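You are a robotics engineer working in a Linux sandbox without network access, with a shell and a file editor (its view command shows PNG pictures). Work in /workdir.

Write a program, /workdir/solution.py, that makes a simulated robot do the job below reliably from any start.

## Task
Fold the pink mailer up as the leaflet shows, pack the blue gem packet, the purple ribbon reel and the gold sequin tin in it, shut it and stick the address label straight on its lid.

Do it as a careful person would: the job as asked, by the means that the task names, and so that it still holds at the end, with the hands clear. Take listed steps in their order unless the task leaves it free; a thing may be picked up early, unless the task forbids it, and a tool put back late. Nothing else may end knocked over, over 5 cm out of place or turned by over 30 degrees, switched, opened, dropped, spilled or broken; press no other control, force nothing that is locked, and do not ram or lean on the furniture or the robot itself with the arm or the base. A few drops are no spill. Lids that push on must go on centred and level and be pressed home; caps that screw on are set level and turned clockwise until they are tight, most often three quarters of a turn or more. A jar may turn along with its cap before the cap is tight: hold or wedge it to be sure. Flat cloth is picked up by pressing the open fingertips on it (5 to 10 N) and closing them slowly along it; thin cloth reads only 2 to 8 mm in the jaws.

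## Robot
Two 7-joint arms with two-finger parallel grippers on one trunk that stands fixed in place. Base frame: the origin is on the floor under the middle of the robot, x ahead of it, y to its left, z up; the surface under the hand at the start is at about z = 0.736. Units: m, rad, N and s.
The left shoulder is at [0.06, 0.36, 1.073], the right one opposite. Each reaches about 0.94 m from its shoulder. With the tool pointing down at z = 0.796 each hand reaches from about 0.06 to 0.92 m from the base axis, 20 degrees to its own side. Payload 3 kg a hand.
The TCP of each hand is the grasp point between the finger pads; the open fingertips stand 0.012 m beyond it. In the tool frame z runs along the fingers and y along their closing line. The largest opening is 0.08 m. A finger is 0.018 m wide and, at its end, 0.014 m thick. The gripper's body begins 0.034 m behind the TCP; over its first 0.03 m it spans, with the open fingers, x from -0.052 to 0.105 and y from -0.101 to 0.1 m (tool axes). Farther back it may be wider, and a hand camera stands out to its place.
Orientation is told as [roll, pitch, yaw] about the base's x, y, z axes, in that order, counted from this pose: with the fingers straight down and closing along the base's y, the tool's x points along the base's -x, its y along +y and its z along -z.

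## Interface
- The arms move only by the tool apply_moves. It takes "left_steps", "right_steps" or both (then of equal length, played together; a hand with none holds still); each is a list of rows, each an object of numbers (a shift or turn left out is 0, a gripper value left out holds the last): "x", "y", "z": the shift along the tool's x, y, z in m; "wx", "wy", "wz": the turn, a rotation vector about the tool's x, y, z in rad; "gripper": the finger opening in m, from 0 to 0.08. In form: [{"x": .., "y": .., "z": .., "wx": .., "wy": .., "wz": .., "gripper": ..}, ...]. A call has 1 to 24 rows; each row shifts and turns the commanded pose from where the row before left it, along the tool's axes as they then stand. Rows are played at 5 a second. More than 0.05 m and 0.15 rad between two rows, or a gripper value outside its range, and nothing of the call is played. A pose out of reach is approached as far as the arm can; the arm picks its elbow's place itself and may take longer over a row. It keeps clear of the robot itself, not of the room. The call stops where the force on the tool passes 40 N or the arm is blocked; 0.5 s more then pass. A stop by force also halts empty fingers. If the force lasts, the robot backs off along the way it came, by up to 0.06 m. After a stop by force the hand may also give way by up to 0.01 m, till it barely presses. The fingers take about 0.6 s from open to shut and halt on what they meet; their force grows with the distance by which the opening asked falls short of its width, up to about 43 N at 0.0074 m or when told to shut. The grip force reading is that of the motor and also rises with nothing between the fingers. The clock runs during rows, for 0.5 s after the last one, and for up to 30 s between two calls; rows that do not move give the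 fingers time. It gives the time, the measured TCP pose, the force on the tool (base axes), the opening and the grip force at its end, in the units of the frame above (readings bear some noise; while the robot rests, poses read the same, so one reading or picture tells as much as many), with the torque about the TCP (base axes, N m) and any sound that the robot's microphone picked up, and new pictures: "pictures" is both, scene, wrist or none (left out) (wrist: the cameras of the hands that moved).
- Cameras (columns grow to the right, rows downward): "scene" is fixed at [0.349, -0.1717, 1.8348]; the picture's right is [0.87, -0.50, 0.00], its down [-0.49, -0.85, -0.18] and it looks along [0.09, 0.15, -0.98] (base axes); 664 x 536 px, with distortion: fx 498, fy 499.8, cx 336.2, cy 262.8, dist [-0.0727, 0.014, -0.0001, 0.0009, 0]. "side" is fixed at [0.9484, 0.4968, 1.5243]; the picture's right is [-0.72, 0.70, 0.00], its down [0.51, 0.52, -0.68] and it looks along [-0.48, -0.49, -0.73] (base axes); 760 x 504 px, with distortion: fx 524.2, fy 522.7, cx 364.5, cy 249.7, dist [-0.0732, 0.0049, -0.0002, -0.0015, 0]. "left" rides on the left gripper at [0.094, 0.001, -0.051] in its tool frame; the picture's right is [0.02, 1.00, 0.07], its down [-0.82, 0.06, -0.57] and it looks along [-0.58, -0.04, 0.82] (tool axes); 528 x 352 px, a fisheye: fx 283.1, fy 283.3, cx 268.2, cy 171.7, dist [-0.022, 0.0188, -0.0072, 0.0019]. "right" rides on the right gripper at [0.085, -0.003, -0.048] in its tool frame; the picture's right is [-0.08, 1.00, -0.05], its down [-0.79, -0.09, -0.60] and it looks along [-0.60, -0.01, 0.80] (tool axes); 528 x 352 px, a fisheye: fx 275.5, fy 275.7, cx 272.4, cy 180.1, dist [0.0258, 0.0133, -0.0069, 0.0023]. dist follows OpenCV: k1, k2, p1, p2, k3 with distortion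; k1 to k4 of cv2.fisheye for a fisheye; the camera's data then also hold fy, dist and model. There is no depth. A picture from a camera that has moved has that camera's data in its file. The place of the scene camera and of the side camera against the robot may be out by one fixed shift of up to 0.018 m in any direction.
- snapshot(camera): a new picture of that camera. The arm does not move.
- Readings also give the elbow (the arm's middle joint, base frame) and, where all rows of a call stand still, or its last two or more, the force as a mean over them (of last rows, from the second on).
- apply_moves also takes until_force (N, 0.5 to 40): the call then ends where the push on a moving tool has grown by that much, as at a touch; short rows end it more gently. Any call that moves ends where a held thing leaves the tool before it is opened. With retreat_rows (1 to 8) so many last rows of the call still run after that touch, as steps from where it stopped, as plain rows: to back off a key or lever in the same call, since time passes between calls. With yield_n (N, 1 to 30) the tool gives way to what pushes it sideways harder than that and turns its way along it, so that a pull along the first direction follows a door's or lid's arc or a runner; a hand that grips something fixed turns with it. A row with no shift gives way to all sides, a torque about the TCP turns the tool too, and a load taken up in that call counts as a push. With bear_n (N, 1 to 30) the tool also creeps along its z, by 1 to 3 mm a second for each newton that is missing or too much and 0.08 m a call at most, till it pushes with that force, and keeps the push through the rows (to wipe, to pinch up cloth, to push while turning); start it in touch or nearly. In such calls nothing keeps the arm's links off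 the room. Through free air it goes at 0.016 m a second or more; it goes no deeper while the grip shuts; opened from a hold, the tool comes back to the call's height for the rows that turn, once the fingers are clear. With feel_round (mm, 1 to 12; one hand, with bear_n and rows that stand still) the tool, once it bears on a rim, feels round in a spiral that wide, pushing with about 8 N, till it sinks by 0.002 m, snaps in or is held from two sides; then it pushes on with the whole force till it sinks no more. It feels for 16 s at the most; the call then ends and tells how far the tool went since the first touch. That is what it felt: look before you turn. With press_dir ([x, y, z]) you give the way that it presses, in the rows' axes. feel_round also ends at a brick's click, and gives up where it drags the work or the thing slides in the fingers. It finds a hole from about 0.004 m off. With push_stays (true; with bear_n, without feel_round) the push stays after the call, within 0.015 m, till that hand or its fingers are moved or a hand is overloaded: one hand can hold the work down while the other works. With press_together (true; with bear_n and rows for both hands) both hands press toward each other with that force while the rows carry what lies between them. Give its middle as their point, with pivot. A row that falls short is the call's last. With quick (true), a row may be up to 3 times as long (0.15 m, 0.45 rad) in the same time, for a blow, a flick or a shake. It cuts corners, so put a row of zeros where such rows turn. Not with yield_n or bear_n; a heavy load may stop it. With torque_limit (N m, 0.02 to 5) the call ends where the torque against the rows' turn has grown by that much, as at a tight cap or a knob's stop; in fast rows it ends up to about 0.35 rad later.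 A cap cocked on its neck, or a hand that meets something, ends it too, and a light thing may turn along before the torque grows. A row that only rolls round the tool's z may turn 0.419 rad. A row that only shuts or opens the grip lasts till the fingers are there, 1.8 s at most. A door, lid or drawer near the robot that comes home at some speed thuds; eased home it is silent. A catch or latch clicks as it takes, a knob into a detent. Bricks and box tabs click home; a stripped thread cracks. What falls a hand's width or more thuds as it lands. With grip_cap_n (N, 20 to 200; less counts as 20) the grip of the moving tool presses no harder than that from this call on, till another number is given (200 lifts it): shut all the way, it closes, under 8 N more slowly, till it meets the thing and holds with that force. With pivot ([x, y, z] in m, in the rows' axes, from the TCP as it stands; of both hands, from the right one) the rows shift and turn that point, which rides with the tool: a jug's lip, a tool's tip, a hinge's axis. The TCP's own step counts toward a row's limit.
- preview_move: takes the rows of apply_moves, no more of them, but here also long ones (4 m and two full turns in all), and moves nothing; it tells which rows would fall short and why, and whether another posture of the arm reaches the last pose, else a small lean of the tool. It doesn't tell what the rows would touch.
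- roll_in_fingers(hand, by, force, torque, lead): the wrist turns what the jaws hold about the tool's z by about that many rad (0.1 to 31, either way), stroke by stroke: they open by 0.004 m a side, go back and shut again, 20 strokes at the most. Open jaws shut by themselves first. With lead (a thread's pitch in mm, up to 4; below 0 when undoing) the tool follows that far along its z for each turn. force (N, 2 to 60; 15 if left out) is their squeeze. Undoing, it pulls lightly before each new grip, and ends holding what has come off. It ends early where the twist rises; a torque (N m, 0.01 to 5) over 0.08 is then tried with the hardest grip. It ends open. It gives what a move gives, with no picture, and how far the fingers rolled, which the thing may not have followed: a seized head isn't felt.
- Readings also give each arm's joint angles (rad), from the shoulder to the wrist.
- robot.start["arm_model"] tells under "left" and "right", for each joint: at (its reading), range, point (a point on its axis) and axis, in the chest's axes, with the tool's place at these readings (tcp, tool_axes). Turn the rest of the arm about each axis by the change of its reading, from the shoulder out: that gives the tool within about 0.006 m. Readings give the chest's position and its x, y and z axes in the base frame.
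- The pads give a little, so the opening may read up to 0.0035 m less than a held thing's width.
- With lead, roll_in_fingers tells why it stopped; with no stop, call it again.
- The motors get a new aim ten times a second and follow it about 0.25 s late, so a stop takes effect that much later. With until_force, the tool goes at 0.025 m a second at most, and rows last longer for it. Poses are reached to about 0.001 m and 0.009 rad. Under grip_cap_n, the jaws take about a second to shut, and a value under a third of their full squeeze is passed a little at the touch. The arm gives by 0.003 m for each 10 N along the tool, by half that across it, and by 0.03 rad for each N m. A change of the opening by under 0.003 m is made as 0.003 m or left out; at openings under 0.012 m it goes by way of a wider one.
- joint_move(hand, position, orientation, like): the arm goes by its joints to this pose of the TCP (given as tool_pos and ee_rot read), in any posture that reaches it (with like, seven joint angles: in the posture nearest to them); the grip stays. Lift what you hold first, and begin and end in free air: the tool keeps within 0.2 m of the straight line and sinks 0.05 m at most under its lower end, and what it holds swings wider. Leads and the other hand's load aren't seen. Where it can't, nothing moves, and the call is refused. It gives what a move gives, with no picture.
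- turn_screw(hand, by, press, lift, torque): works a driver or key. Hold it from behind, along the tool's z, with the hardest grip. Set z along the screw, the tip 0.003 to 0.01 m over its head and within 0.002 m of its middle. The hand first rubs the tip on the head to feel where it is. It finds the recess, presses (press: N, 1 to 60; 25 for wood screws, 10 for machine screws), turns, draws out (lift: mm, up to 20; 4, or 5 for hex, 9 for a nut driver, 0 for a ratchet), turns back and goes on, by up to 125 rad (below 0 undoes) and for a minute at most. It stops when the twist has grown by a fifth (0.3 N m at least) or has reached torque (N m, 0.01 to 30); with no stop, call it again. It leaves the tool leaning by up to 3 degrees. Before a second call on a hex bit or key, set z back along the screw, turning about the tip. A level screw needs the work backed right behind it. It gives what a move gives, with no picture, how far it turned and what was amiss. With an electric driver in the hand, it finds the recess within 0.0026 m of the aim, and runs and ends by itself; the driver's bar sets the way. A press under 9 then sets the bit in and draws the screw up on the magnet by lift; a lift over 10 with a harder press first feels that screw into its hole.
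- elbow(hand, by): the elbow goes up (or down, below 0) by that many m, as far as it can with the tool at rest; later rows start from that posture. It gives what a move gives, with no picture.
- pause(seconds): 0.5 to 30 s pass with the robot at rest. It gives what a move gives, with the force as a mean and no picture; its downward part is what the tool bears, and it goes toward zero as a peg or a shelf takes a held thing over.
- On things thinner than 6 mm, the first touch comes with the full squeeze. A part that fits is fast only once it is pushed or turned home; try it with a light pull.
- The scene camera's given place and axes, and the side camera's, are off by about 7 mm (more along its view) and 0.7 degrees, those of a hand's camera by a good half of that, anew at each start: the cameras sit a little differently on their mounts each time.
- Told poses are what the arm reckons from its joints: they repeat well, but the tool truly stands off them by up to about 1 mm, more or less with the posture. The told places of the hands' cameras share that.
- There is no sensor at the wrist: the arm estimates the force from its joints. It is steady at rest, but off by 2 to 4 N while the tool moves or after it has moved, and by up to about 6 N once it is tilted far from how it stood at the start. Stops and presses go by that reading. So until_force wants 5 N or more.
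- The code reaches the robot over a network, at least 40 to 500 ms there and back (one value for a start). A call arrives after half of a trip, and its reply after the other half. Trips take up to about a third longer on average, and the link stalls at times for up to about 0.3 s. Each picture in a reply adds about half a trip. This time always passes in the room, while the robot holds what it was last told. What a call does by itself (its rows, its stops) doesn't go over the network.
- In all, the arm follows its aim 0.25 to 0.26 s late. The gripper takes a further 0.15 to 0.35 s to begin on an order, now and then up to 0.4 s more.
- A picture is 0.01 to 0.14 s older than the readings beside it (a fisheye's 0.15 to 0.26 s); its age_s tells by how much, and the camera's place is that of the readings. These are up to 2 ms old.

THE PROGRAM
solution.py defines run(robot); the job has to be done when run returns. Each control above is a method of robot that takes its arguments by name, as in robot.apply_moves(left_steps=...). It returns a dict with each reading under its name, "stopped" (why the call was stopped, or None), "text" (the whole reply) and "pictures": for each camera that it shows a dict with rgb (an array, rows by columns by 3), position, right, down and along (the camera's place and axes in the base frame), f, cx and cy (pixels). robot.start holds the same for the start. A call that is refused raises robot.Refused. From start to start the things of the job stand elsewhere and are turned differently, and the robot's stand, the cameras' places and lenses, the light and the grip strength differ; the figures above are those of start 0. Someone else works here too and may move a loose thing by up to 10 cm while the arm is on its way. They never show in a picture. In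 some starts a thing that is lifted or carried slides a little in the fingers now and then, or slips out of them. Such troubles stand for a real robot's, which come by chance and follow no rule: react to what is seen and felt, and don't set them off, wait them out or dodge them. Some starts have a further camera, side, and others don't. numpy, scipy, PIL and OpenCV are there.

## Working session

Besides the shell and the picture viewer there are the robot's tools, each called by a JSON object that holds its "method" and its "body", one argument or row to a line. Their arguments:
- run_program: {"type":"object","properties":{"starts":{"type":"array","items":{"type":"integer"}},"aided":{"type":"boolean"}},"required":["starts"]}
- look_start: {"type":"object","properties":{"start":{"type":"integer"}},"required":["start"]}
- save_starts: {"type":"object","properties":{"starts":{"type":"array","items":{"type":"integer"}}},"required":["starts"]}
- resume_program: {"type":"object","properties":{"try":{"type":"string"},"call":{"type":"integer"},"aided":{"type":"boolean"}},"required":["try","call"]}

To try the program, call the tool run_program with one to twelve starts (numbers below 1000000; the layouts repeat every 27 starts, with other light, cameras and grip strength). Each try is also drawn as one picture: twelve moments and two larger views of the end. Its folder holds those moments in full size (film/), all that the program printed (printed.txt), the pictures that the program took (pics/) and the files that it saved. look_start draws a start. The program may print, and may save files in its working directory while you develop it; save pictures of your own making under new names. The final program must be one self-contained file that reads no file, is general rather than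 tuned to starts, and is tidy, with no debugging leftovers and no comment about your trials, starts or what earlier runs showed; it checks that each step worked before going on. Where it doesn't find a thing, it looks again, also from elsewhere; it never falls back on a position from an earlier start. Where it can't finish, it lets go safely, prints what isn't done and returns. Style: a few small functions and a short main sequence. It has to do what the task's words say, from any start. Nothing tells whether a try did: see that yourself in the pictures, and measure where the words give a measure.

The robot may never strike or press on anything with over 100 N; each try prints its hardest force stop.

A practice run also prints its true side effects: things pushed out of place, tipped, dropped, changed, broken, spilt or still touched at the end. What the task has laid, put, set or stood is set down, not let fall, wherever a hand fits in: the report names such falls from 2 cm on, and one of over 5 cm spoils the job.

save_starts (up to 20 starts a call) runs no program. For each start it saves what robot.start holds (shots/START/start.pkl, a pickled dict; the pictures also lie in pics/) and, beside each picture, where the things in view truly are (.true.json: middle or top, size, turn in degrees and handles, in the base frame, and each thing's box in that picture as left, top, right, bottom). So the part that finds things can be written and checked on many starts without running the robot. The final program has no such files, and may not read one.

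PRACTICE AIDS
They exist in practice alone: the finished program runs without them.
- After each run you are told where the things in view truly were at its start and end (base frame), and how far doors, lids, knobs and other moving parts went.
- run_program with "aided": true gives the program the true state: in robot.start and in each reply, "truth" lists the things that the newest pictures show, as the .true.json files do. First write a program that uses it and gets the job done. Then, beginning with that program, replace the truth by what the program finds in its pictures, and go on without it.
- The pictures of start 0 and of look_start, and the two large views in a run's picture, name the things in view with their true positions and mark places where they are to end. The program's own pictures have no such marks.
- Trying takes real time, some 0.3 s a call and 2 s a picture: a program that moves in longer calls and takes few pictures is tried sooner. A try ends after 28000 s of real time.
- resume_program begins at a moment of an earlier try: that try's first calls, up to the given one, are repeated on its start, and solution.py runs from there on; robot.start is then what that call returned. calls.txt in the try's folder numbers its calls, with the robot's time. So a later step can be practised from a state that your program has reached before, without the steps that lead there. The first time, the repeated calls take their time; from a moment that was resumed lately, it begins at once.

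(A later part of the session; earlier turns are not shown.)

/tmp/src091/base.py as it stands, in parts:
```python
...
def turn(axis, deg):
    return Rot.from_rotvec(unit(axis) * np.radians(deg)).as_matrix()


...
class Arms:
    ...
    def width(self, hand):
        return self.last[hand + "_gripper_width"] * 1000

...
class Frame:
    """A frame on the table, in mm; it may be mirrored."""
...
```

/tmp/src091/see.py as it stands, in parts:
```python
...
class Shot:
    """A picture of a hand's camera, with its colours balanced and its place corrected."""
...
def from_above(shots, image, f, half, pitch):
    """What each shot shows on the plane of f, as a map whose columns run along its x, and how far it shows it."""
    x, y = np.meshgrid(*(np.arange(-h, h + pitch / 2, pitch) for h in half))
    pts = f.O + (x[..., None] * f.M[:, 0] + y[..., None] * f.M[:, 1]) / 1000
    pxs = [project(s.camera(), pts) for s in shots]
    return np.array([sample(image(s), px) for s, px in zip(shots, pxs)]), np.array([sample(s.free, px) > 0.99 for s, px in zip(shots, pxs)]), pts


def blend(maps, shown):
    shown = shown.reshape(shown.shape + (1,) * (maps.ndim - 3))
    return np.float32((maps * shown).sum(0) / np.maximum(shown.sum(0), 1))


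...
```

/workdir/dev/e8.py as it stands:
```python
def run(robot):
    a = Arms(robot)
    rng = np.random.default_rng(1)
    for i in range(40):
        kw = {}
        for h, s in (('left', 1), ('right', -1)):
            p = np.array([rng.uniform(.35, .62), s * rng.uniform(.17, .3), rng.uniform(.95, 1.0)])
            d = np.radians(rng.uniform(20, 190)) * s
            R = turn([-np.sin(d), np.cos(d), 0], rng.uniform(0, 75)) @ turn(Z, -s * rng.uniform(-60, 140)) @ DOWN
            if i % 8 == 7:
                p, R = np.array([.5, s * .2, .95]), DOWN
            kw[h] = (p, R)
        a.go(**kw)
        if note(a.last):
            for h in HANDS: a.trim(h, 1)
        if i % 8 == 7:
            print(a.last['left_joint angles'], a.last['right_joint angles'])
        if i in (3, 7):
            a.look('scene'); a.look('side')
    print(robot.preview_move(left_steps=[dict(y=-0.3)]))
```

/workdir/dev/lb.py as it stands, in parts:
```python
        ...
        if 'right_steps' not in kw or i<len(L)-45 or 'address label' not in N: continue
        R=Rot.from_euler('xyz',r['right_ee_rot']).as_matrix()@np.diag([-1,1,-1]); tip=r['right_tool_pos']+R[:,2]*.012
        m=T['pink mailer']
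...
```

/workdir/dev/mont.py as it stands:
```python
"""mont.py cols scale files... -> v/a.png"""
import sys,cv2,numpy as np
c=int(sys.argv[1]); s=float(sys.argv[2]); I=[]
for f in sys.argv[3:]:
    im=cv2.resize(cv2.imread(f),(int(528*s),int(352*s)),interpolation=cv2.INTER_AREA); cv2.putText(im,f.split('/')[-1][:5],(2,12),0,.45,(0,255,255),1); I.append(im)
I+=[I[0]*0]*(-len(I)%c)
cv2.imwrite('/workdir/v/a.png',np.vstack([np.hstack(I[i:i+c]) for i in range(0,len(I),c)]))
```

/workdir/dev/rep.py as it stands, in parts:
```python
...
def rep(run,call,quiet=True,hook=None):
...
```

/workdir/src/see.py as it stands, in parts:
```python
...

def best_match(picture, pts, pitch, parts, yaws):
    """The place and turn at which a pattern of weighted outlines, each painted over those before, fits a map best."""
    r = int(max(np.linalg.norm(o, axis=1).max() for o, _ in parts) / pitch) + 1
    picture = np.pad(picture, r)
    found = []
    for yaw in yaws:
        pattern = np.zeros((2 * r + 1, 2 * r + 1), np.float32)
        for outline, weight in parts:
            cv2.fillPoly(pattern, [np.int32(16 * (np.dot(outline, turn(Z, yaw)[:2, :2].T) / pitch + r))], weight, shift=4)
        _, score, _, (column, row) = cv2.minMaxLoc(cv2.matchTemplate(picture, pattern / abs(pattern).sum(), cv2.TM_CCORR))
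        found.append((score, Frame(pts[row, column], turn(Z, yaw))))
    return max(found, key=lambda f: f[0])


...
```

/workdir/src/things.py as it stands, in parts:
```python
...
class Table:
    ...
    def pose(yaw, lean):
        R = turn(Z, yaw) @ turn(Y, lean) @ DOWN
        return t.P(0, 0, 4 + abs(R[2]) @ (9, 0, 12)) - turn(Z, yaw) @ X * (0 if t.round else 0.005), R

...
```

```bash
cd /workdir && cat src/fold.py; cat src/dbg.py; cat dev/rep.py dev/w9.py dev/w10.py
```

```text
LABEL_GRIP = -13, -25


def back(R, g=0):
    """The tip of the finger back that faces -x."""
    return 0, -(14 + g / 2) * np.sign(R[0, 1]), 12


def hold(a, hand, f, R, pt, g=0, z=3, force=22, slant=0):
    """Press on the card at the origin of f and keep pressing."""
    move(a, hand, [f.at(0, 0, z + h, R, pt, g) for h in (110, 50, 27, 15, 9, 7, 6)])
    a.touch(hand)
    a.press(hand, force, f.M @ turn(Y, slant) @ -Z)


def clear(a, f, *hands, height=130):
    """Let go of the card and lift these hands clear of it."""
    for hand in hands:
        if a.last[hand + "_gripper_force"] > 10 and 1.5 < a.width(hand) < 30:
            jaws(a, hand, 60)
    a.go(**{h: (a.aim[h][0] + max(0, height - f.of(a.aim[h])[2]) / 1000 * Z,) for h in hands})


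def pry(a, hand, f, L, R=FRONT, g=0, slide=0):
    """Lift a flat flap of length L, whose crease is the y axis of f, with the back of a finger on its edge."""
    def at(x, z, y=0):
        return f.at(x, y, z, turn(Y, -2) @ R, back(R, g), g)

    def arc(t):
        x, z = polar(L - np.interp(t, (0, 10, 45), (3, 4.5, 5)), t)
        return at(x - extra, floor + z)
    move(a, hand, [at(L + 10, 110, slide), at(L + 10, 50, slide)])
    move(a, hand, [at(L - 6, z) for z in (30, 18, 12, 10, 9)])
    a.touch(hand)
    floor, extra = f.of(a.pose(hand), back(R, g))[2] - 3.1, 0
    move(a, hand, at(L - 6, floor + 7))
    for lift in (30, 45):
        move(a, hand, [at(L + 6, floor + 7), at(L + 6, floor), at(L + 3, floor)], 3)
        move(a, hand, arc(0), 1.5, pushing=True)
        while f.of(a.pose(hand))[0] - f.of(a.aim[hand])[0] < 1.2 and extra < 4:
            extra += 1
            move(a, hand, arc(0), pushing=True)
        move(a, hand, [arc(t) for t in range(0, lift + 1, 5)], 2.5, pushing=True); D(a, 'pry%.1f e%d' % (floor, extra))
    move(a, hand, [at(L + 12, floor + 15), at(L + 12, floor + 15, slide)], 8); D(a)


def fold(a, hand, f, L, top, R=FRONT, g=0, seconds=15):
    """Push a lifted flap over and hold it there, so that it springs back to about three fifths of that angle."""
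    def at(x, z, lean=-2):
        return f.at(x, 0, z, turn(Y, lean) @ R, back(R, g), g)

    def arc(t):
        x, z = np.add(polar(L - np.interp(t, (45, 90), (5, 12)), t), polar(1.5, t - 90))
        return at(x, z + 1.5, np.interp(t, (40, 80), (-2, 15 - g / 8)))
    move(a, hand, [at(L + 12, z) for z in (15, 8, 4, 2, 2)])
    move(a, hand, [arc(t) for t in range(2, 40, 3)], 3)
    move(a, hand, [arc(t) for t in (*np.linspace(40, top, 22), top)], pushing=True); D(a, 'fold', hand)
    wait(a, seconds)
    move(a, hand, [arc(t) for t in np.linspace(top, 70, 8)] + [at(L, 60), at(L, 130)]); D(a, '>')


def front_wall(a, m):
    f = m.frame
    with suppress(Bumped):
        hold(a, "left", f.sub(-42, 37, 98), turn(Y, 42) @ DOWN, HEEL, 70)
        if m.angles["front"] < 20:
            pry(a, "right", f.sub(-35, -51.5, -90), 60.5, axes(-Z, Y), 56, 90)
        fold(a, "right", f.sub(55, -48.5, -90), 60.5, 162, axes(-Z, Y), 56)
    clear(a, f, *HANDS)
    m.locate(*HANDS, bent={"front": 92, "left front ear": -30, "right front ear": -30})
    return m.angles["front"] > 80


def front_ear(a, hand, s):
    def at(t, z=26, out=0):
        x, y = np.add(polar(36, t), polar(1.5 + abs(polar(9, t)[0]), t - 90))
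        return s.at(85 + x, y - 51.5 - out, z, turn(Y, 15) @ FRONT, back(FRONT), 0)
    move(a, hand, [at(-65, z, 22) for z in (110, 60, 40, 30, 26)])
    move(a, hand, [at(t) for t in np.linspace(-65, 60, 18)])
    move(a, hand, [at(t) for t in np.linspace(60, 158, 14)] + [at(158)]); D(a, 'sweep')
    wait(a, 15)
    move(a, hand, [at(t) for t in np.linspace(158, 65, 8)] + [at(65, 130)]); D(a, '>')


def ears(a, m, hand):
    s, rear, front = m.frame.side(hand), hand + " back ear", hand + " front ear"
    with suppress(Bumped):
        hold(a, OTHER[hand], s.sub(-65, 180), turn(Y, -15) @ FRONT, back(FRONT))
        if m.angles[rear] < 35:
            pry(a, hand, s.sub(85, 76), 47)
        if m.angles[rear] < 65:
            fold(a, hand, s.sub(84, 76), 47, 151)
        if m.angles[front] < 65:
            front_ear(a, hand, s)
    clear(a, s, *HANDS)
    m.locate(*HANDS, bent={rear: 90, front: 90})
    return min(m.angles[rear], m.angles[front]) >= 65


def back_wall(a, m):
    def at(t, g=None, out=0):
        y, z = np.add(polar(42, t), polar(38, t + 90))
        return f.at(85, 51.5 + y - t / 7, 1.5 + z, turn(X, min(t + first, last)) @ FRONT, (0, 0, out), g)
    f = m.frame
    s = f.side("left")
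    reach = np.hypot(*(f.P(85, 200, 0) - SHOULDER["right"])[:2])
    first, last = np.interp(reach, (0.72, 0.8), (-40, -22)), np.interp(reach, (0.62, 0.72), (10, 24))
    start = max(0, m.angles["back"])
    with suppress(Bumped):
        hold(a, "left", s.sub(125, 0), turn(Y, 40) @ DOWN, HEEL, 66, force=24)
        if start < 10:
            pry(a, "right", f.sub(153, 22), 63)
            m.angles["right inner"] = 11
            rise(a, "right", 90)
        move(a, "right", [f.at(85, 90 - 1.2 * start, 100 + start, FRONT, g=40)] + [at(start, 40, out) for out in (40, 15, 4, 0)])
        if jaws(a, "right", 0, 20) > 1.5:
            move(a, "right", [at(t) for t in np.linspace(start, max(56, start), 15)], pushing=True)
            move(a, "right", [at(t) for t in np.linspace(max(56, start), 90, 22)], pushing=True); D(a, 'up', 'right')
            move(a, "left", s.at(160, 0, 60, turn(Y, 40) @ DOWN))
            if keep_upright(a, m):
                return True
    clear(a, f, *HANDS)
    m.locate(*HANDS, bent={"back": 50})


def keep_upright(a, m):
    """The left hand takes the raised back wall over by the top of its ear."""
    s = m.locate("left", bent={"back": 85}).side("left")
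    hold(a, "left", s.sub(85, 25 + polar(59, m.angles["back"])[0]), turn(Y, 18) @ turn(X, 14) @ FRONT, back(FRONT, 66), 80, 60, 18); D(a, 'hold')
    jaws(a, "right", 30)
    move(a, "right", (a.aim["right"][0] - 0.06 * a.aim["right"][1][:, 2],))
    return square_up(a, m)


def square_up(a, m):
    """Shift the held ear until the back wall leans out just enough for the side wall to pass the lid's wing."""
    for _ in range(5):
        f = m.locate("right", bent={"back": m.angles["back"]})
        off = m.angles["back"] - 86.5
        if not 1.5 < abs(off) < 15:
            break
        a.press("left", 18, shift=f.M @ Y * off * 0.001); D(a, 'trim%.0f' % off)
    return abs(off) < 3


def side_wall(a, m, hand):
    def lift(t, g=None, out=0):
        x, z = polar(np.interp(t, (0, 30), (68, 65)), t)
        return m.frame.side(hand).at(88.2 + x, -18, 1.5 + z, turn(Y, -t / 7) @ FRONT, (0, 0, 42 + out), g)
    s, y = m.frame.side(hand), 26 if hand == "right" else -22
    outer, inner = hand + " outer", hand + " inner"
    start = m.angles[outer] if m.angles[outer] > 15 else 0
    with suppress(Bumped):
        if m.angles[outer] + m.angles[inner] < 10:
            pry(a, hand, s.sub(153, y), 63)
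        if not start:
            move(a, hand, s.at(245, y, 50, FRONT, g=0))
            fold(a, hand, s.sub(153, y), 63, 140, seconds=1)
            m.angles[inner] = 75
            m.loose.add(inner)
        if hand == "right":
            square_up(a, m)
        move(a, hand, [lift(start, 70, out) for out in (70, 30, 10, 0)])
        if jaws(a, hand, 0, 20) > 1.5:
            move(a, hand, [lift(t) for t in np.linspace(start, 85, 24)], pushing=True); D(a, 'up w%.1f' % a.width(hand), hand)
            wait(a, 8)
            move(a, hand, [lift(t) for t in np.linspace(85, 55, 6)], pushing=True)
    clear(a, s, hand); D(a, 'rest')
    m.locate(hand, bent={outer: 47, inner: 44})
    return m.angles[outer] > 38


def roll_in(a, m, hand):
    """One finger stands the side wall up, while the other, as the jaws close, folds its inner half down over the ears."""
    def at(x, z, g=52):
        return s.at(x, -12, z, turn(Y, np.interp(g, (33, 52), (0, 15))) @ FRONT, (0, -g / 2, 12), g)
    s = m.frame.side(hand)
    move(a, hand, [at(230, 130), at(230, 72)], 30)
    move(a, hand, [at(128, 72), at(118, 55)], 5)
    move(a, hand, at(90, 53), 3); D(a, 'in')
    move(a, hand, at(90, 35), 2, pushing=True)
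    move(a, hand, [at(90, z, g) for z, g in np.linspace((35, 52), (26, 31), 7)], 1, pushing=True); D(a, 'down g%.0f' % a.width(hand), hand)
    for g in (24, 17, 11):
        move(a, hand, at(90, 26, g)[:2], 3, pushing=True)
        jaws(a, hand, g, 20)
    move(a, hand, at(90, 20, 11)[:2], 1, pushing=True)
    if a.width(hand) > 20 or not lock(a, hand, s):
        rise(a, OTHER[hand])
        move(a, hand, [at(92, 26 + g / 5, g) for g in range(20, 81, 10)], 2)
        raise Unfinished(f"the {hand} wall's tab doesn't go into its slot")
    jaws(a, hand, 40)
    a.go(**{h: (a.aim[h][0] + 0.07 * Z,) for h in HANDS})
    m.fix(*(f"{hand} {part}" for part in ("outer", "top", "inner", "front ear", "back ear")))
    m.angles.update(front=89, back=89)
    m.locate(*HANDS)


def lock(a, hand, s):
    """Press the wall's top down with the palm, while the jaws guide its tab into the slot, until it clicks home."""
    def bear(*stages):
        for force, g in stages:
            move(a, hand, [(None, None, g)] + [(None,)] * 6, bear_n=force)
    clicks = a.clicks
    bear((12, None))
    rise(a, OTHER[hand], 30)
    for g, presses in [(0, 0), (9.5, 3)] + [(9.3, 5), (0, 12), (9.6, 5)] * 3:
        bear((8 if g else 5, None))
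        jaws(a, hand, g, 20)
        bear((21, None), *[(29, None)] * presses, (24, 0.014), (25, None)); D(a, 'z%.1f' % s.of(a.pose(hand))[2])
        if a.clicks > clicks or s.of(a.pose(hand))[2] < 17.3:
            bear((25, 0.018), (29, None), (29, None))
            return True


def anchor(a, m, hand):
    hold(a, hand, m.frame.side(hand).sub(76, -22), turn(Y, 5) @ FRONT, back(FRONT, 80), 80, 64, 24); D(a, 'anchor')


def brace(a, m, hand):
    """Hold the box down by the front end of a side wall, clear of the lid's sweep."""
    hold(a, hand, m.frame.side(hand).sub(84, -30), turn(Y, 24) @ OUT, (-9, -47, 12), 80, 66.5, 22, 12)
    m.locate(OTHER[hand])


def wing(a, m, hand):
    def at(t, z=122, over=0):
        x, y = np.add(polar(40, t), polar(1.5 + abs(polar(9, t)[0]), t - 90))
        return s.at(77 + x, 53 - y + over, z, turn(X, np.interp(t, (45, 120), (0, 18))) @ turn(Y, 28) @ FRONT, back(FRONT, 80), 80)
    s = m.frame.side(hand)
    with suppress(Bumped):
        move(a, hand, [s.at(170, 40, 200, turn(Y, 28) @ FRONT, back(FRONT, 80), 80), at(-12, 170), at(-12, 135), at(-12)])
        move(a, hand, [at(t) for t in np.linspace(-12, 70, 14)])
        move(a, hand, [at(t) for t in np.linspace(70, 150, 14)] + [at(150)])
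        move(a, hand, at(150, over=12), 3); D(a, 'wing')
        wait(a, 15)
        move(a, hand, [at(t) for t in np.linspace(150, 65, 10)] + [at(65, 200)]); D(a, '>')
    clear(a, s, hand, height=175)
    m.locate(hand, bent={hand + " wing": 92})
    return m.angles[hand + " wing"] > 80


def corner(lid, tuck=0, r=0):
    """y and z of the point r along the tuck flap."""
    z, y = np.add(polar(99.5, lid), polar(r, lid + tuck))
    return 52 - y, 62.7 + z


def crease_tuck(a, m):
    def at(t, g=None, r=24):
        return f.at(35, *corner(-25 * t, 85 * t, r), turn(X, 60 * t) @ OUT, TIP, g)
    f = m.frame
    move(a, "right", [f.at(150, 0, 260, OUT, g=50), at(0, 50, 90), at(0, 50, 40), at(0, 50)])
    jaws(a, "right", 0, 30)
    move(a, "right", [at(t) for t in np.linspace(0, 1, 20)], pushing=True); D(a, 'bent')
    wait(a, 15)
    move(a, "right", f.at(35, *corner(0, 50, 24), turn(X, 50) @ OUT), 5, pushing=True)
    jaws(a, "right", 56); D(a, '>')
    move(a, "right", f.at(35, *corner(0, 50, 90), turn(X, 50) @ OUT), 20)
    m.locate("right", bent={"tuck": 47, "lid": -3})
    return m.angles["tuck"] > 30


def swing_lid(a, m):
    """Take the corner of lid and tuck flap between the fingers and lead the flap in behind the front wall."""
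    def at(lid, tuck):
        y, z = corner(lid)
        slope = np.tan(np.radians(180 - lid - tuck))
        deep = (43 - 1.5 / np.cos(np.radians(lid))) / (np.tan(np.radians(lid)) + slope)
        return f.at(36, y - deep * slope + 21, z - deep, OUT, TIP, 44)
    f = m.frame
    move(a, "right", [f.at(36, 10, 260, OUT, g=28), f.at(36, 52, 225, OUT), f.at(36, 52, 205, OUT)])
    move(a, "right", f.at(36, 52, 168, OUT), 3, pushing=True); D(a, 'over')
    move(a, "right", [f.at(36, 66 - g / 2, 168, OUT, g=g) for g in (32, 36, 40, 44, 44)], pushing=True)
    move(a, "right", [f.at(36, 44, 156, OUT), at(0, 110), at(10, 112)], 3, pushing=True); D(a)
    for way in ([(20, 113), (28, 114), (35, 114)], [(44, 115), (52, 115), (56, 115), (60, 115), (64, 112)],
                [(70, 107), (76, 102), (82, 97), (86, 94), (88, 92)]):
        move(a, "right", [at(*w) for w in way], 3, pushing=True); D(a, '', 'right')
    for _ in range(2):
        move(a, "right", [(None,)] * 6, bear_n=17); D(a, 'press')
    clear(a, f, *HANDS)
    m.locate(*HANDS, bent={"lid": 91, "tuck": 89}, view=LID_VIEW)
    return m.angles["lid"] > 75


def take_label(a, table):
    """Pinch the overhanging end of the label from its left, with the hand as flat as the arm's reach allows, and peel it off."""
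    l = table.locate_label()
    for lean, yaw in ((55, 0), (50, 0), (46, 0), (46, 6), (44, 12), (42, 20)):
        grip, R = l.sub(*LABEL_GRIP, yaw), turn(Y, -lean) @ FRONT
        if np.linalg.norm(grip.at(-20, 0, 0, R, (0, 0, 230))[0] - SHOULDER["right"]) < 0.79:
            break
    move(a, "right", [grip.at(-20, 0, 60, R, g=40), grip.at(-20, 0, 30, R), grip.at(-20, 0, 15, R)])
    move(a, "right", grip.at(0, 0, 0, R), 5)
    for g in (20, 8, 0):
        jaws(a, "right", g, 30)
    move(a, "right", grip.at(0, 0, 60, R), 3); D(a, 'w%.2f' % a.width('right'))
    return fit_label(table.eyes.shoot(right=(None,)), l)[1] < 0.5


def stick_label(a, table, l):
    """Lay the label on the lid, bent round one fingertip; pin it with that, draw the other finger off its glue and dab it down."""
    def at(x, z, lean=5, g=None):
        return l.sub(*LABEL_GRIP).at(x, 0, z, turn(Y, lean) @ FRONT, (0, -(g or 0) / 2, 12), g)
    move(a, "right", [at(27, 90, -27), at(27, 50, -27)], 30)
    move(a, "right", [at(27, 39, -27), at(14, 29, -27), at(7, 17, -20), at(5, 10)], 2)
    jaws(a, "right", 4)
    a.touch("right")
    z = l.of(a.pose("right"))[2]; D(a, 'pin%.1f' % z)
    for gs in ([4] * 3, range(7, 23, 3), range(25, 47, 3)):
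        move(a, "right", [at(7, z - 3, g=g) for g in gs], pushing=True)
    rise(a, "right", 20)
    jaws(a, "right", 0)
    for y in (-25, -8, 8, 25):
        move(a, "right", [l.at(x, y, z + h, FRONT) for x in (13, -13) for h in (6, 6, 2, 0, -2, -4, -5, -5, -5, 6)], 30, pushing=True)
    rise(a, "right")

import json, time
STRICT, REPLAY, TRUE, SEEN = True, None, {}, {}
SHORT = {"front wall": ("F", "front"), "back wall": ("B", "back"), "lid": ("lid", "lid"), "tuck flap": ("tuck", "tuck")}
for h in HANDS:
    SHORT.update({h + " " + k: (h[0] + s, h + " " + n) for k, s, n in (("front ear", "fe", "front ear"), ("back ear", "be", "back ear"), ("outer wall", "o", "outer"),
                                                                 ("wall top", "t", "top"), ("inner wall", "i", "inner"), ("lid wing", "w", "wing"))})
SHORT = {"pink mailer " + k: v for k, v in SHORT.items()}


def note(r):
    keys = ("time:", "stops so far", "hardest press", "left_", "right_", "chest", "left joints", "right joints")
    return " | ".join(l for l in r["text"].split("\n") if not l.startswith(keys) and "as much as was asked" not in l)


_play = Arms.play


def _logged(self, tracks, **kw):
    s = _play(self, tracks, **kw)
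    n = note(self.last)
    if n:
        print("[!%d %s]" % (self.robot.n, "left tool" if "held thing" in n and "heard" not in n else n.replace("the force on the tool passed its limit at", "F").replace("out of reach, approached as far as the arm can", "short").split(" (the read")[0][:80]), end=" ")
    return s


Arms.play = _logged


class Spy:
    """Logs every call of the robot; replays an earlier log first."""
    def __init__(self, robot):
        global print
        self._r, self.start, self.Refused, self.old = robot, robot.start, robot.Refused, []
        open("log.txt", "w").close()
        if REPLAY:
            self.old = [json.loads(l) for l in open(REPLAY[0] + "/log.txt")][:REPLAY[1] + 1]
            self.start = self.old[0][2]
            _p = print
            print = lambda *x, **k: self.n >= REPLAY[1] and _p(*x, **k)
        self.n = -1; self._dump("start", {}, self.start)
    def _dump(self, name, kw, r):
        self.n += 1
        TRUE.update({t["name"]: t for t in r.get("truth") or []})
        with open("log.txt", "a") as f:
            f.write(json.dumps((name, kw, {k: v for k, v in r.items() if k != "pictures"}), default=lambda o: np.asarray(o).tolist()) + "\n")
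    def __getattr__(self, name):
        def call(**kw):
            if self.n + 1 < len(self.old):
                was, _, r = self.old[self.n + 1]
                if name == "preview_move" != was: return {"text": ""}
                assert was == name, (self.n + 1, was, name)
                if name == "snapshot":
                    f = r.setdefault("pic", "/workdir/p/%s/%d" % (REPLAY[0].split("/")[-1], self.n + 1))
                    c = {k: np.array(v) if isinstance(v, list) else v for k, v in json.load(open(f + ".json")).items()}
                    r["pictures"] = {kw["camera"]: dict(c, rgb=cv2.imread(f + ".png")[:, :, ::-1].copy())}
            else:
                r = getattr(self._r, name)(**kw)
            self._dump(name, kw, r)
            return r
        return call


_init = Arms.__init__
Arms.__init__ = lambda self, robot: _init(self, robot if type(robot).__name__ == "Mock" else Spy(robot))


def D(a, tag="", hand=None):
    now = {v[0]: TRUE[k]["now"] for k, v in SHORT.items() if k in TRUE}
    ch = {k: v for k, v in now.items() if abs(v - SEEN.get(k, 0)) > 3.5}
    SEEN.update(ch)
    print(tag, *["%s=%.0f" % kv for kv in ch.items()], *(["%.0fN" % np.linalg.norm(a.force(hand))] if hand else []), end="|")


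def S(a, tag):
    print()
    print("# " + tag, "@%d" % a.robot.n, end=": ")


_locate, _fit = Mailer.locate, fit
SHARE = [0]


def fit(*x):
    out = _fit(*x); SHARE[0] = out[1]
    if out[1] < .7: print("share%.2f" % out[1], end=" ")
    return out


def locate(self, *hands, **kw):
    f = _locate(self, *hands, **kw)
    t, out = TRUE.get("pink mailer"), []
    if t:
        e, yaw = -f.local(t["centre"])[:2], wrap(f.yaw - t["yaw"])
        if np.linalg.norm(e) > 1.8 or abs(yaw) > 1.2: out.append("%.0f,%.0f,%.1f" % (*e, yaw))
        out += ["%s%.0f/%.0f" % (s, self.angles[n], TRUE[k]["now"]) for k, (s, n) in SHORT.items() if k in TRUE and n in kw.get("bent", ()) and abs(self.angles[n] - TRUE[k]["now"]) > (1.5 if s == "B" else 8)]
    else:
        out += ["%s%.0f" % (s, self.angles[n]) for k, (s, n) in SHORT.items() if n in kw.get("bent", ())]
    if out: print("<%d %s>" % (self.eyes.a.robot.n, " ".join(out)), end="")
    return f


Mailer.locate = locate
_run = run


def run(robot):
    _run(robot)
    t = TRUE.get("pink mailer")
    if t:
        f = Frame(t["centre"], turn(Z, t["yaw"]))
        print("\nEND", t["centre"], t["yaw"], *[(n[-4:], np.round(f.local(TRUE[n]["centre"])).astype(int).tolist(), TRUE[n]["tilt"]) for n in ("blue gem packet", "purple ribbon reel", "gold sequin tin", "address label") if n in TRUE],
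              TRUE["address label"]["yaw"] - t["yaw"], *["%s=%.0f" % (v[0], TRUE[k]["now"]) for k, v in SHORT.items() if k in TRUE and abs(TRUE[k]["now"] - 90) > 3])
"""rep(run, call): replay a logged try offline up to that call; gives the namespace and the stack's local variables."""
import sys,glob,io,contextlib; sys.path.insert(0,'/workdir/dev')
import os,ren
class End(BaseException): pass
class Fake:
    start={}; Refused=type('Refused',(Exception,),{})
    def __getattr__(self,n): raise End()
def rep(run,call,quiet=True,hook=None):
    out,_=ren.ren(run); G={'__name__':'s'}
    for f in 'base see eyes find things fold main dbg'.split(): exec(compile(open('/workdir/src/%s.py'%f).read(),f,'exec'),G)
    G['REPLAY']='/workdir/runs/'+os.path.basename(out),call
    if hook: hook(G)
    os.chdir('/tmp'); V={}
    try:
        with contextlib.redirect_stdout(io.StringIO()) if quiet else contextlib.nullcontext(): G['run'](Fake())
    except End as e:
        tb=e.__traceback__
        while tb: V.update({k:v for k,v in tb.tb_frame.f_locals.items() if k not in('G','V')}); tb=tb.tb_next
    os.chdir('/workdir')
    return G,V
import sys,pickle; sys.path.insert(0,'/workdir/dev')
from rep import *
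import numpy as np
run=sys.argv[1]; rec=[]
def hook(G):
    s0,l0=G['search'],G['Mailer'].locate
    def search(shots,state,creases,reach):
        T=G['TRUE']; t=T['pink mailer']; e=shots[0].eyes
        rec.append(dict(n=e.a.robot.n,gain=dict(e.gain),mount=dict(e.mount),shots=[(s.hand,s.told,s.pose) for s in shots],O=state[0].O,M=state[0].M,angles=dict(state[1]),bent=creases,reach=reach,
            true={n:T[k]['now'] for k,(s,n) in G['SHORT'].items() if k in T},tc=t['centre'],ty=t['yaw']))
        return s0(shots,state,creases,reach)
    def locate(self,*h,**k):
        f=l0(self,*h,**k); r=rec[-1]; r['loose']=set(self.loose); r['est']=dict(self.angles)
        if 'right outer' in k.get('bent',()): print(run,r['n'],'share %.2f'%G['SHARE'][0],*['%s %.1f/%.1f'%(c,self.angles[c],r['true'][c]) for c in('back','right outer','right inner')],np.round(f.local(r['tc'])[:2],1),file=sys.stderr)
        return f
    G['search']=search; G['Mailer'].locate=locate
try: rep(run,int(sys.argv[2]),hook=hook)
except BaseException as e: print(run,repr(e))
pickle.dump(rec,open('/workdir/p/%s.pkl'%run,'wb'))
"""offline test of search+fit on pickled locate calls; also with the NEXT step's expectation (a failed step)"""
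import sys,pickle,glob,types,numpy as np
G={}
for f in 'base see'.split():
    s=open('/workdir/src/%s.py'%f).read()
    if len(sys.argv)>1: s=s.replace('- 0.3 * sum','- %s * sum'%sys.argv[1])
    exec(s,G)
bad=[];miss=[];n=k=0
for f in sorted(glob.glob('/workdir/p/086_*.pkl')):
    R=pickle.load(open(f,'rb'))
    for r,nx in zip(R,R[1:]+[None]):
        if ('79' in f or '62' in f) and r['n']>240 or r['n']<90: continue
        e=types.SimpleNamespace(gain=r['gain'],mount=r['mount']); shots=[G['Shot'](e,h,t,p,80) for h,t,p in r['shots']]
        def loc(ang,bent,loose):
            st=G['search'](shots,(G['Frame'](r['O'],r['M']),ang),bent,r['reach'])
            return G['fit'](shots,st,{c:6 if c in bent else 2.5 for c in sorted(set(loose)|set(bent))})
        if r['bent']:
            (fr,a),sh=loc(r['angles'],r['bent'],r.get('loose',())); n+=1
            if sh<.6 or any(abs(a[c]-r['true'][c])>10 for c in r['bent']): bad.append('%s@%d %.2f '%(f[-6:-4],r['n'],sh)+' '.join('%.0f/%.0f'%(a[c],r['true'][c]) for c in r['bent']))
        if nx and nx['bent'] and 'est' in r and nx['bent']!=r['bent'] and f[-6:-4] in('77','48','41'):
            (fr,a),sh=loc(dict(r['est'],**{c:nx['angles'][c] for c in nx['bent']}),nx['bent'],r['loose']); k+=1
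            if any(abs(a[c]-r['est'][c])>12 for c in nx['bent']): miss.append('%s@%d %.2f %s '%(f[-6:-4],r['n'],sh,nx['bent'][0])+' '.join('%.0f/%.0f'%(a[c],r['est'][c]) for c in nx['bent']))
print(sys.argv[1:],n,bad,k,miss)
```

```bash
cd /workdir && nproc && cat dev/w4.py dev/data.py dev/ren.py dev/lg.py; python3 dev/lg.py 091_start28 0 30 | cut -c1-220
```

```text
2
from data import *
import time
N=("blue gem packet","gold sequin tin","purple ribbon reel")
for run in RUNS:
    e,f,S,T=load(run); z=f.O[2]; print(run[9:],end=': '); t0=time.time()
    for j,n in enumerate(N):
        for ks in (range(6),[6+2*j],[7+2*j])[:1 if run<'07' else 3]:
            tr=T[ks[-1]][n]; args=([S[k] for k in ks],)+((np.array([.55,-.05,z]),(320,580),2) if len(ks)>1 else (np.r_[T[5][n]['centre'][:2],z],(140,140),1))
            t=find_packet(*args) if j==0 else find_disc(*args,j==1)
            if t is None: print('None',end=' ')
            else: print('%.1f'%(np.linalg.norm(t.O[:2]-tr['centre'][:2])*1000)+('/%.0f/%.0f'%((t.yaw-tr['yaw']+90)%180-90,t.width-tr['size'][1]*1000) if j==0 else ''),end='')
            if j:
                c,pts=DBG[2:]; far=np.min([np.linalg.norm(pts[...,:2]-T[ks[-1]][m]['centre'][:2],axis=2) for m in N[1:]],0)>.025
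                print('(%.0f,%.0f,%.0f)'%(DBG[0]*100,c[far].max()*100,DBG[1]*100),end='')
            print(end=' ')
        print('|',end=' ')
    FE=(box(-58,58,-11,107),-.35); tr=T[5]['address label']
    sc,l=find_label(S[:6],(.55,-.05,z+.075),(320,580),4,FE,range(0,360,6)); print('%.2f %.0f %.0f'%(sc,np.linalg.norm(l.O-tr['centre'])*1000,wrap(l.yaw-tr['yaw'])),end=' ')
    if run>'07':
      for ks in ([12],[12,13]):
        sc,k=find_label([S[i] for i in ks],l.O,(130,130),2,FE,l.yaw+np.arange(-30,31,3)); k,sh=fit_label([S[i] for i in ks],k); print('%.2f %.2f'%(sc,sh),((k.O-tr['centre'])*1000).round(1),'%.1f'%wrap(k.yaw-tr['yaw']),end=' ')
    print('%.0fs'%(time.time()-t0))
"""Surveys with calibrated shots: D[run] = (eyes, frame, shots, truths)"""
from offline import *
import pickle,os
np.set_printoptions(suppress=True,linewidth=200)
G=module('base','see','eyes',*os.environ.get('MODS','').split()); globals().update(G)
RUNS=['064_start15','068_start10']+[os.path.basename(d) for d in sorted(glob.glob('/workdir/runs/07[45]_*'))]
def load(run):
    cache='/tmp/cal_%s.pkl'%run; P=list(pictures(run).values()); e=Eyes(None); e.keys=list(pictures(run))
    if os.path.exists(cache): e.gain,e.mount,O,M=pickle.load(open(cache,'rb')); f=Frame(O,M)
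    else:
        S=[Shot(e,**p[0]) for p in P[:6]]; e.balance(S); f,_=e.calibrate(S,find_blank(S),10); f.O[2]=P[5][1]['pink mailer']['foot_top_z'][0]; f,_=e.calibrate(S,f,.01)
        pickle.dump((e.gain,e.mount,f.O,f.M),open(cache,'wb'))
    return e,f,[Shot(e,**p[0]) for p in P],[p[1] for p in P]
def u8(a): return np.uint8(np.clip(a,0,255))
def sheet(I,c,name='a'):
    I=[i if i.ndim==3 else cv2.cvtColor(i,cv2.COLOR_GRAY2BGR) for i in I]; I+=[I[0]*0]*(-len(I)%c)
    cv2.imwrite('/workdir/v/%s.png'%name,np.vstack([np.hstack(I[i:i+c]) for i in range(0,len(I),c)]))
def up(im): return np.ascontiguousarray(np.swapaxes(im,0,1)[::-1,::-1])
"""ren.py RUN... : link pictures by call number under RUN/p/ ; RUN like 079_start0 or 077"""
import sys,glob,os,json
def ren(run):
    R=(glob.glob('/workdir/runs/%s'%run) or glob.glob('/workdir/runs/%s*'%run))[0]; out='/workdir/p/%s'%os.path.basename(R); os.makedirs(out,exist_ok=True)
    fs=sorted([f for f in glob.glob(R+'/pics/*.png') if not os.path.basename(f).startswith('000')],key=lambda f:int(os.path.basename(f).split('_')[0]))
    L=[(i,json.loads(l)) for i,l in enumerate(open(R+'/log.txt')) if l.startswith('["snapshot')]
    new=[x for x in L if 'pic' not in x[1][2]]; fs=dict(zip([i for i,_ in new],fs[len(fs)-len(new):]))
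    for i,(n,kw,r) in L:
        src=r.get('pic') or fs[i][:-4]
        for e in ('.png','.json'):
            d='%s/%d%s'%(out,i,e)
            if not os.path.lexists(d): os.symlink(os.path.realpath(src+e),d)
    return out,[i for i,_ in L]
if __name__=='__main__':
    out,L=ren(sys.argv[1])
    if len(sys.argv)==2: print(*L)
    else: os.system('python3 /workdir/dev/mont.py %s %s '%tuple(sys.argv[2:4])+' '.join('%s/%d.png'%(out,min(L,key=lambda i:abs(i-int(k)))) for k in sys.argv[4:]))
"""lg.py run a b : calls a..b of a run in the mailer frame"""
import sys,glob; sys.path.insert(0,'/workdir/dev')
from arm import *
from lib import *
exec(open('/workdir/dev/dbg.py').read())
L=load(glob.glob('/workdir/runs/%s*/log.txt'%sys.argv[1])[0]); m=None
for i,(n,kw,r) in enumerate(L):
    m=([t for t in r.get('truth') or [] if t['name']=='pink mailer']+[m])[0]
    if i==0: z=m['foot_top_z'][0]+.0003
    if not int(sys.argv[2])<=i<=int(sys.argv[3]) or 'left_tool_pos' not in r: continue
    M=turn(Z,m['yaw']); O=np.array(m['centre'][:2]+[z]); s=''
    for h in HANDS:
        if h+'_steps' in kw or len(sys.argv)>4:
            R=Rot.from_euler('xyz',r[h+'_ee_rot']).as_matrix()@DOWN
            s+=' %s(%.0f %.0f %.1f)F(%.0f %.0f %.0f)g%.0f'%(h[0],*(M.T@(r[h+'_tool_pos']+R[:,2]*.012-O)*1000),*(M.T@r[h+'_ft_force']),r[h+'_gripper_width']*1000)
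    g=gap({h:np.array(r[h+'_joint angles']) for h in HANDS},{h:r[h+'_gripper_width'] for h in HANDS})
    print(i,'%.0fs'%r['time'],s,'gap%.0f'%(g[0]*1000) if g[0]<.03 else '',tr(r).split('M')[0],'M%.0f,%.0f,%.0f'%(O[0]*1000,O[1]*1000,m['yaw']),note(r)[:50])
0 0s     M533,42,-125 
1 2s  l(-144 -105 341.6)F(-1 -2 -3)g80 r(216 148 342.0)F(-0 -1 1)g80    M533,42,-125 
2 3s     M533,42,-125 
5 7s  l(-165 -34 281.4)F(-1 -1 -1)g80 r(147 183 282.2)F(2 -1 2)g80    M533,42,-125 
6 8s     M533,42,-125 
7 10s     M533,42,-125 
10 13s  l(-109 -80 251.5)F(-1 -0 0)g80 r(169 115 251.3)F(1 1 -0)g80    M533,42,-125 
11 14s     M533,42,-125 
14 17s  l(-264 -201 282.9)F(0 -2 -1)g80 r(277 177 283.5)F(0 -0 1)g80    M533,42,-125 
15 21s  l(0 -1 8.8)F(-3 -1 1)g0    M533,42,-125 
16 23s  l(0 -1 2.6)F(1 0 2)g0    M533,42,-125 
17 25s  l(-0 -1 202.3)F(0 -1 -0)g80    M533,42,-125 
18 28s  l(-263 -199 284.2)F(-0 -1 -2)g80 r(277 179 283.5)F(1 -0 1)g80    M533,42,-125 
19 32s  r(-1 -1 8.7)F(1 1 1)g0    M533,42,-125 
20 34s  r(-1 -1 2.8)F(1 0 2)g0    M533,42,-125 
21 36s  r(1 -1 202.9)F(0 -1 -0)g80    M533,42,-125 
22 38s  l(-270 -204 282.5)F(1 0 -2)g80 r(272 174 284.2)F(0 -1 1)g80    M533,42,-125 
23 41s  r(258 -35 202.5)F(1 2 1)g80    M533,42,-125 
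24 42s     M533,42,-125 
26 46s  r(324 -31 182.9)F(2 1 1)g80    M533,42,-125 the right forearm leant on something, up to 118 N 
27 50s  l(-268 -203 282.7)F(-1 -1 -2)g80    M533,42,-125 hardest press of base, trunk or arm so far: 69 N
28 52s  r(323 -31 182.9)F(2 -0 0)g80    M533,42,-125 hardest press of base, trunk or arm so far: 69 N
29 53s  l(-268 -203 282.7)F(-1 -1 -2)g80    M533,42,-125 hardest press of base, trunk or arm so far: 69 N
30 54s  r(324 -31 195.8)F(2 2 -0)g80    M533,42,-125 the right forearm leant on something, up to 57 N |
```

```bash
cd /workdir && cat > /tmp/q1.py <<'E'
import sys; sys.path.insert(0,'/workdir/dev')
from rep import *
import numpy as np, json
np.set_printoptions(suppress=True,precision=3)
def hook(G):
    b=G['best_match']
    def bm(*a):
        r=b(*a); print('match',round(r[0],3),r[1].O,round(r[1].yaw),file=sys.stderr); return r
    G['best_match']=bm
G,V=rep('091_start28',25,hook=hook)
for k,t in G['TRUE'].items():
    if 'pink mailer ' not in k: print(k,t.get('centre'),t.get('size'),t.get('yaw'))
L=[json.loads(l) for l in open('/workdir/runs/091_start28/log.txt')]
for i in (23,26): print(L[i][2]['right_tool_pos'],L[i][2]['right_ee_rot'],L[i][2]['right_joint angles'],L[i][2]['right_elbow'])
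print(L[26][2]['text'])
E
python3 /tmp/q1.py; python3 dev/ren.py 091_start28 3 0.8 3 4 8 9 13 25
```

```text
pink mailer [0.533, 0.042, 0.745] [0.176, 0.103, 0.003] -125.0
blue gem packet [0.558, 0.312, 0.751] [0.068, 0.041, 0.016] -156.0
purple ribbon reel [0.384, 0.16, 0.751] [0.051, 0.051, 0.015] 108.0
gold sequin tin [0.429, -0.326, 0.751] [0.047, 0.047, 0.015] -64.0
address label [0.573, -0.403, 0.819] [0.056, 0.07, 0.0] -93.0
label feeder [0.621, -0.405, 0.781] [0.12, 0.118, 0.075] -93.0
[0.3558, -0.1495, 0.9588] [0.002, -0.002, 0.0] [0.297, -0.408, 0.349, 2.794, 0.204, 0.74, 0.468] [0.0001, -0.3488, 1.394]
[0.3195, -0.2038, 0.9388] [-0.237, -0.101, 0.536] [0.85, -0.595, -0.284, 3.014, -0.634, 0.723, 0.569] [0.0039, -0.4591, 1.3791]
time: 46.5
left_tool_pos: [0.5203, 0.3778, 1.0394]
left_ee_rot: [0.0, 0.002, -0.001]
left_ft_force: [-0.3, 1.0, -0.3]
left_wrist_torque: [0.02, -0.09, 0.2]
left_gripper_width: 0.0799
left_gripper_force: 0.0
left_joint angles: [0.066, -0.22, -0.105, 2.402, -0.028, 0.962, -0.021]
left_elbow: [0.0709, 0.368, 1.3991]
right_tool_pos: [0.3195, -0.2038, 0.9388]
right_ee_rot: [-0.237, -0.101, 0.536]
right_ft_force: [-0.7, -1.9, 0.9]
right_wrist_torque: [0.17, -0.02, 0.13]
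right_gripper_width: 0.0801
right_gripper_force: 0.1
right_joint angles: [0.85, -0.595, -0.284, 3.014, -0.634, 0.723, 0.569]
right_elbow: [0.0039, -0.4591, 1.3791]
right joints allow a turn about the tool's z of: [1.571, -4.538]
the right forearm leant on something, up to 118 N
chest position: [-0.0003, -0.0008, 1.073]
chest axes: [[1.0, 0.0, 0.0002], [0.0, 1.0, 0.0007], [-0.0002, -0.0007, 1.0]]
hardest press of base, trunk or arm so far: 69 N
stops so far: 1
stopped in row 5 (right hand): the arm was blocked (forearm on something outside); the commanded pose is now the measured onematch 0.732 [0.528 0.04  0.736] -124
match 0.863 [0.532 0.036 0.736] -124
match 1.387 [ 0.308 -0.148  0.744] -5
match 0.95 [ 0.812 -0.088  0.744] 6
match 0.238 [ 0.376 -0.19   0.819] 84
match 0.112 [ 0.314 -0.294  0.819] -8
```

View /workdir/v/a.png

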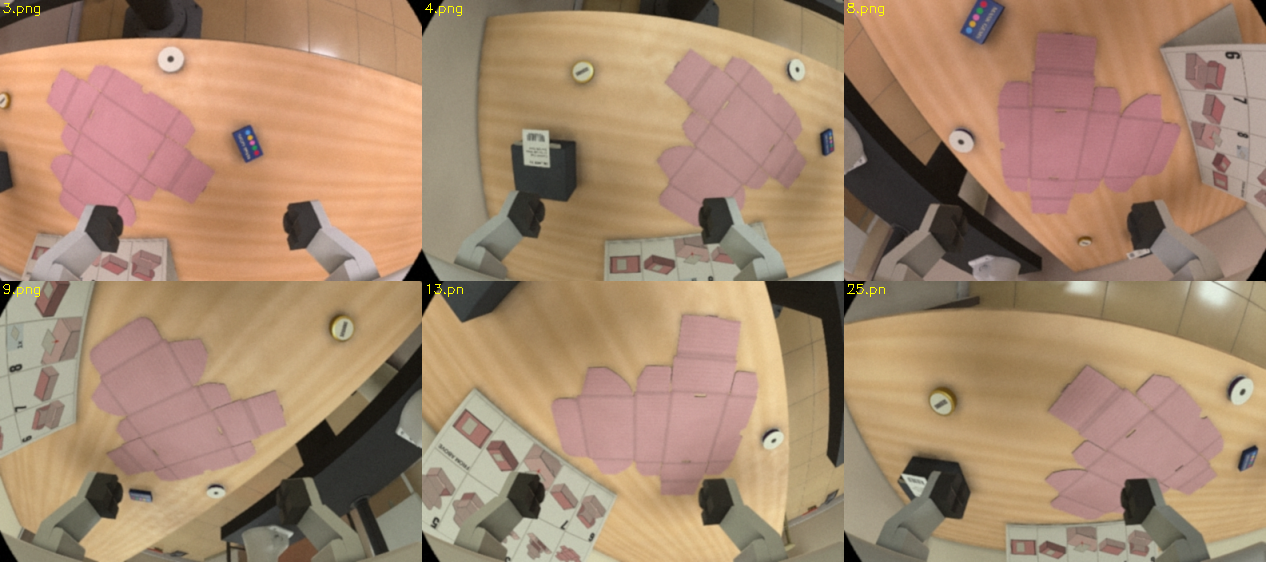

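```bash
cd /workdir && cat > dev/w11.py <<'E'
"""w11.py RUN: pickle the survey shots, calibration and the first label close-ups -> p/sv_RUN.pkl"""
import sys,pickle; sys.path.insert(0,'/workdir/dev')
from rep import *
import numpy as np, json, cv2
run=sys.argv[1]
class Got(BaseException): pass
def hook(G):
    def init(self,e,shots,z):
        n=e.a.robot.n; L=[json.loads(l) for l in open(G['REPLAY'][0]+'/log.txt')]; more=[]; T=dict(G['TRUE'])
        for i,(name,kw,r) in enumerate(L):
            T.update({t['name']:t for t in r.get('truth') or []})
            if 'left_tool_pos' in r: last=r
            if i>n and name=='snapshot':
                f='/workdir/p/%s/%d'%(run,i); h=kw['camera']; e.a.last=last
                more.append((i,h,f,e.a.pose(h),e.a.width(h),{k:v for k,v in T.items() if 'pink mailer ' not in k}))
        pickle.dump(dict(gain=e.gain,mount=e.mount,z=z,shots=[(s.hand,s.told,s.pose) for s in shots],true=dict(G['TRUE']),more=more),open('/workdir/p/sv_%s.pkl'%run,'wb')); raise Got()
    G['Table'].__init__=init
try: rep(run,40,hook=hook); print(run,'no table')
except Got: pass
except BaseException as e: print(run,repr(e)[:80])
E
ls runs | grep -E '^0(77|79|85|86|88|89|90|91)_' | tr '\n' ' '; time (ls runs | grep -E '^0(77|79|85|86|88|89|90|91)_' | OMP_NUM_THREADS=1 xargs -P2 -n1 python3 dev/w11.py); ls p/sv_* | wc -l
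```

```text
077_start13 079_start0 079_start10 079_start2 079_start23 085_start0 085_start10 085_start11 085_start2 085_start50 086_start30 086_start32 086_start41 086_start44 086_start48 086_start62 086_start77 086_start79 088_start31 088_start32 088_start44 088_start49 088_start53 088_start62 088_start70 088_start79 089_start2 089_start23 089_start31 089_start49 089_start62 089_start79 090_start53 091_start28 091_start33 091_start39 091_start42 091_start45 091_start46 091_start47 091_start51 091_start61 091_start63 43
real	0m28.582s
user	0m51.995s
sys	0m2.562s
```

```bash
cd /workdir && ls p/sv_* | wc -l && diff -rq src /tmp/src091; cat dev/sub.py
cat > dev/w12.py <<'E'
"""label finder on all pickled surveys"""
import sys,pickle,glob,types,json,time,numpy as np,cv2
G={}
for f in 'base see eyes find'.split(): exec(open('/workdir/src/%s.py'%f).read(),G)
globals().update(G)
def load(f):
    r=pickle.load(open(f,'rb')); e=types.SimpleNamespace(gain=r['gain'],mount=r['mount'])
    def more(k):
        i,h,f,pose,w,T=r['more'][k]
        c={k:np.array(v) if isinstance(v,list) else v for k,v in json.load(open(f+'.json')).items()}
        return Shot(e,h,dict(c,rgb=cv2.imread(f+'.png')[:,:,::-1].copy()),pose,w),T
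    return r,[Shot(e,h,t,p,80) for h,t,p in r['shots']],more
FILES=list({f.split('start')[1]:f for f in sorted(glob.glob('/workdir/p/sv_*.pkl')) if '089' not in f and '090' not in f}.values())
if __name__=='__main__':
    I=[]
    for f in FILES:
        r,S,more=load(f); t=r['true']['address label']; l=Frame(t['centre'],turn(Z,t['yaw']))
        maps,shown,pts=from_above(S,lambda s:s.rgb,l,(90,130),2)
        im=np.uint8(np.clip(blend(maps,shown),0,255))[:,:,::-1].copy(); cv2.putText(im,f.split('start')[1][:-4]+' %d'%shown[:,65,45].sum(),(2,12),0,.4,(0,0,255)); I.append(im)
    I+=[I[0]*0]*(-len(I)%12); cv2.imwrite('/workdir/v/a.png',np.vstack([np.hstack(I[i:i+12]) for i in range(0,len(I),12)]))
E
python3 dev/w12.py
```

```text
43
def sub(name, *pairs):
    p='/workdir/src/%s.py'%name; s=open(p).read()
    for a,b in zip(pairs[::2],pairs[1::2]):
        assert s.count(a)==1,(name,s.count(a),a[:60]); s=s.replace(a,b)
    open(p,'w').write(s)
def between(name,a,b,new):
    p='/workdir/src/%s.py'%name; s=open(p).read(); i=s.index(a); j=s.index(b,i) if b else len(s)
    open(p,'w').write(s[:i]+new+s[j:])
```

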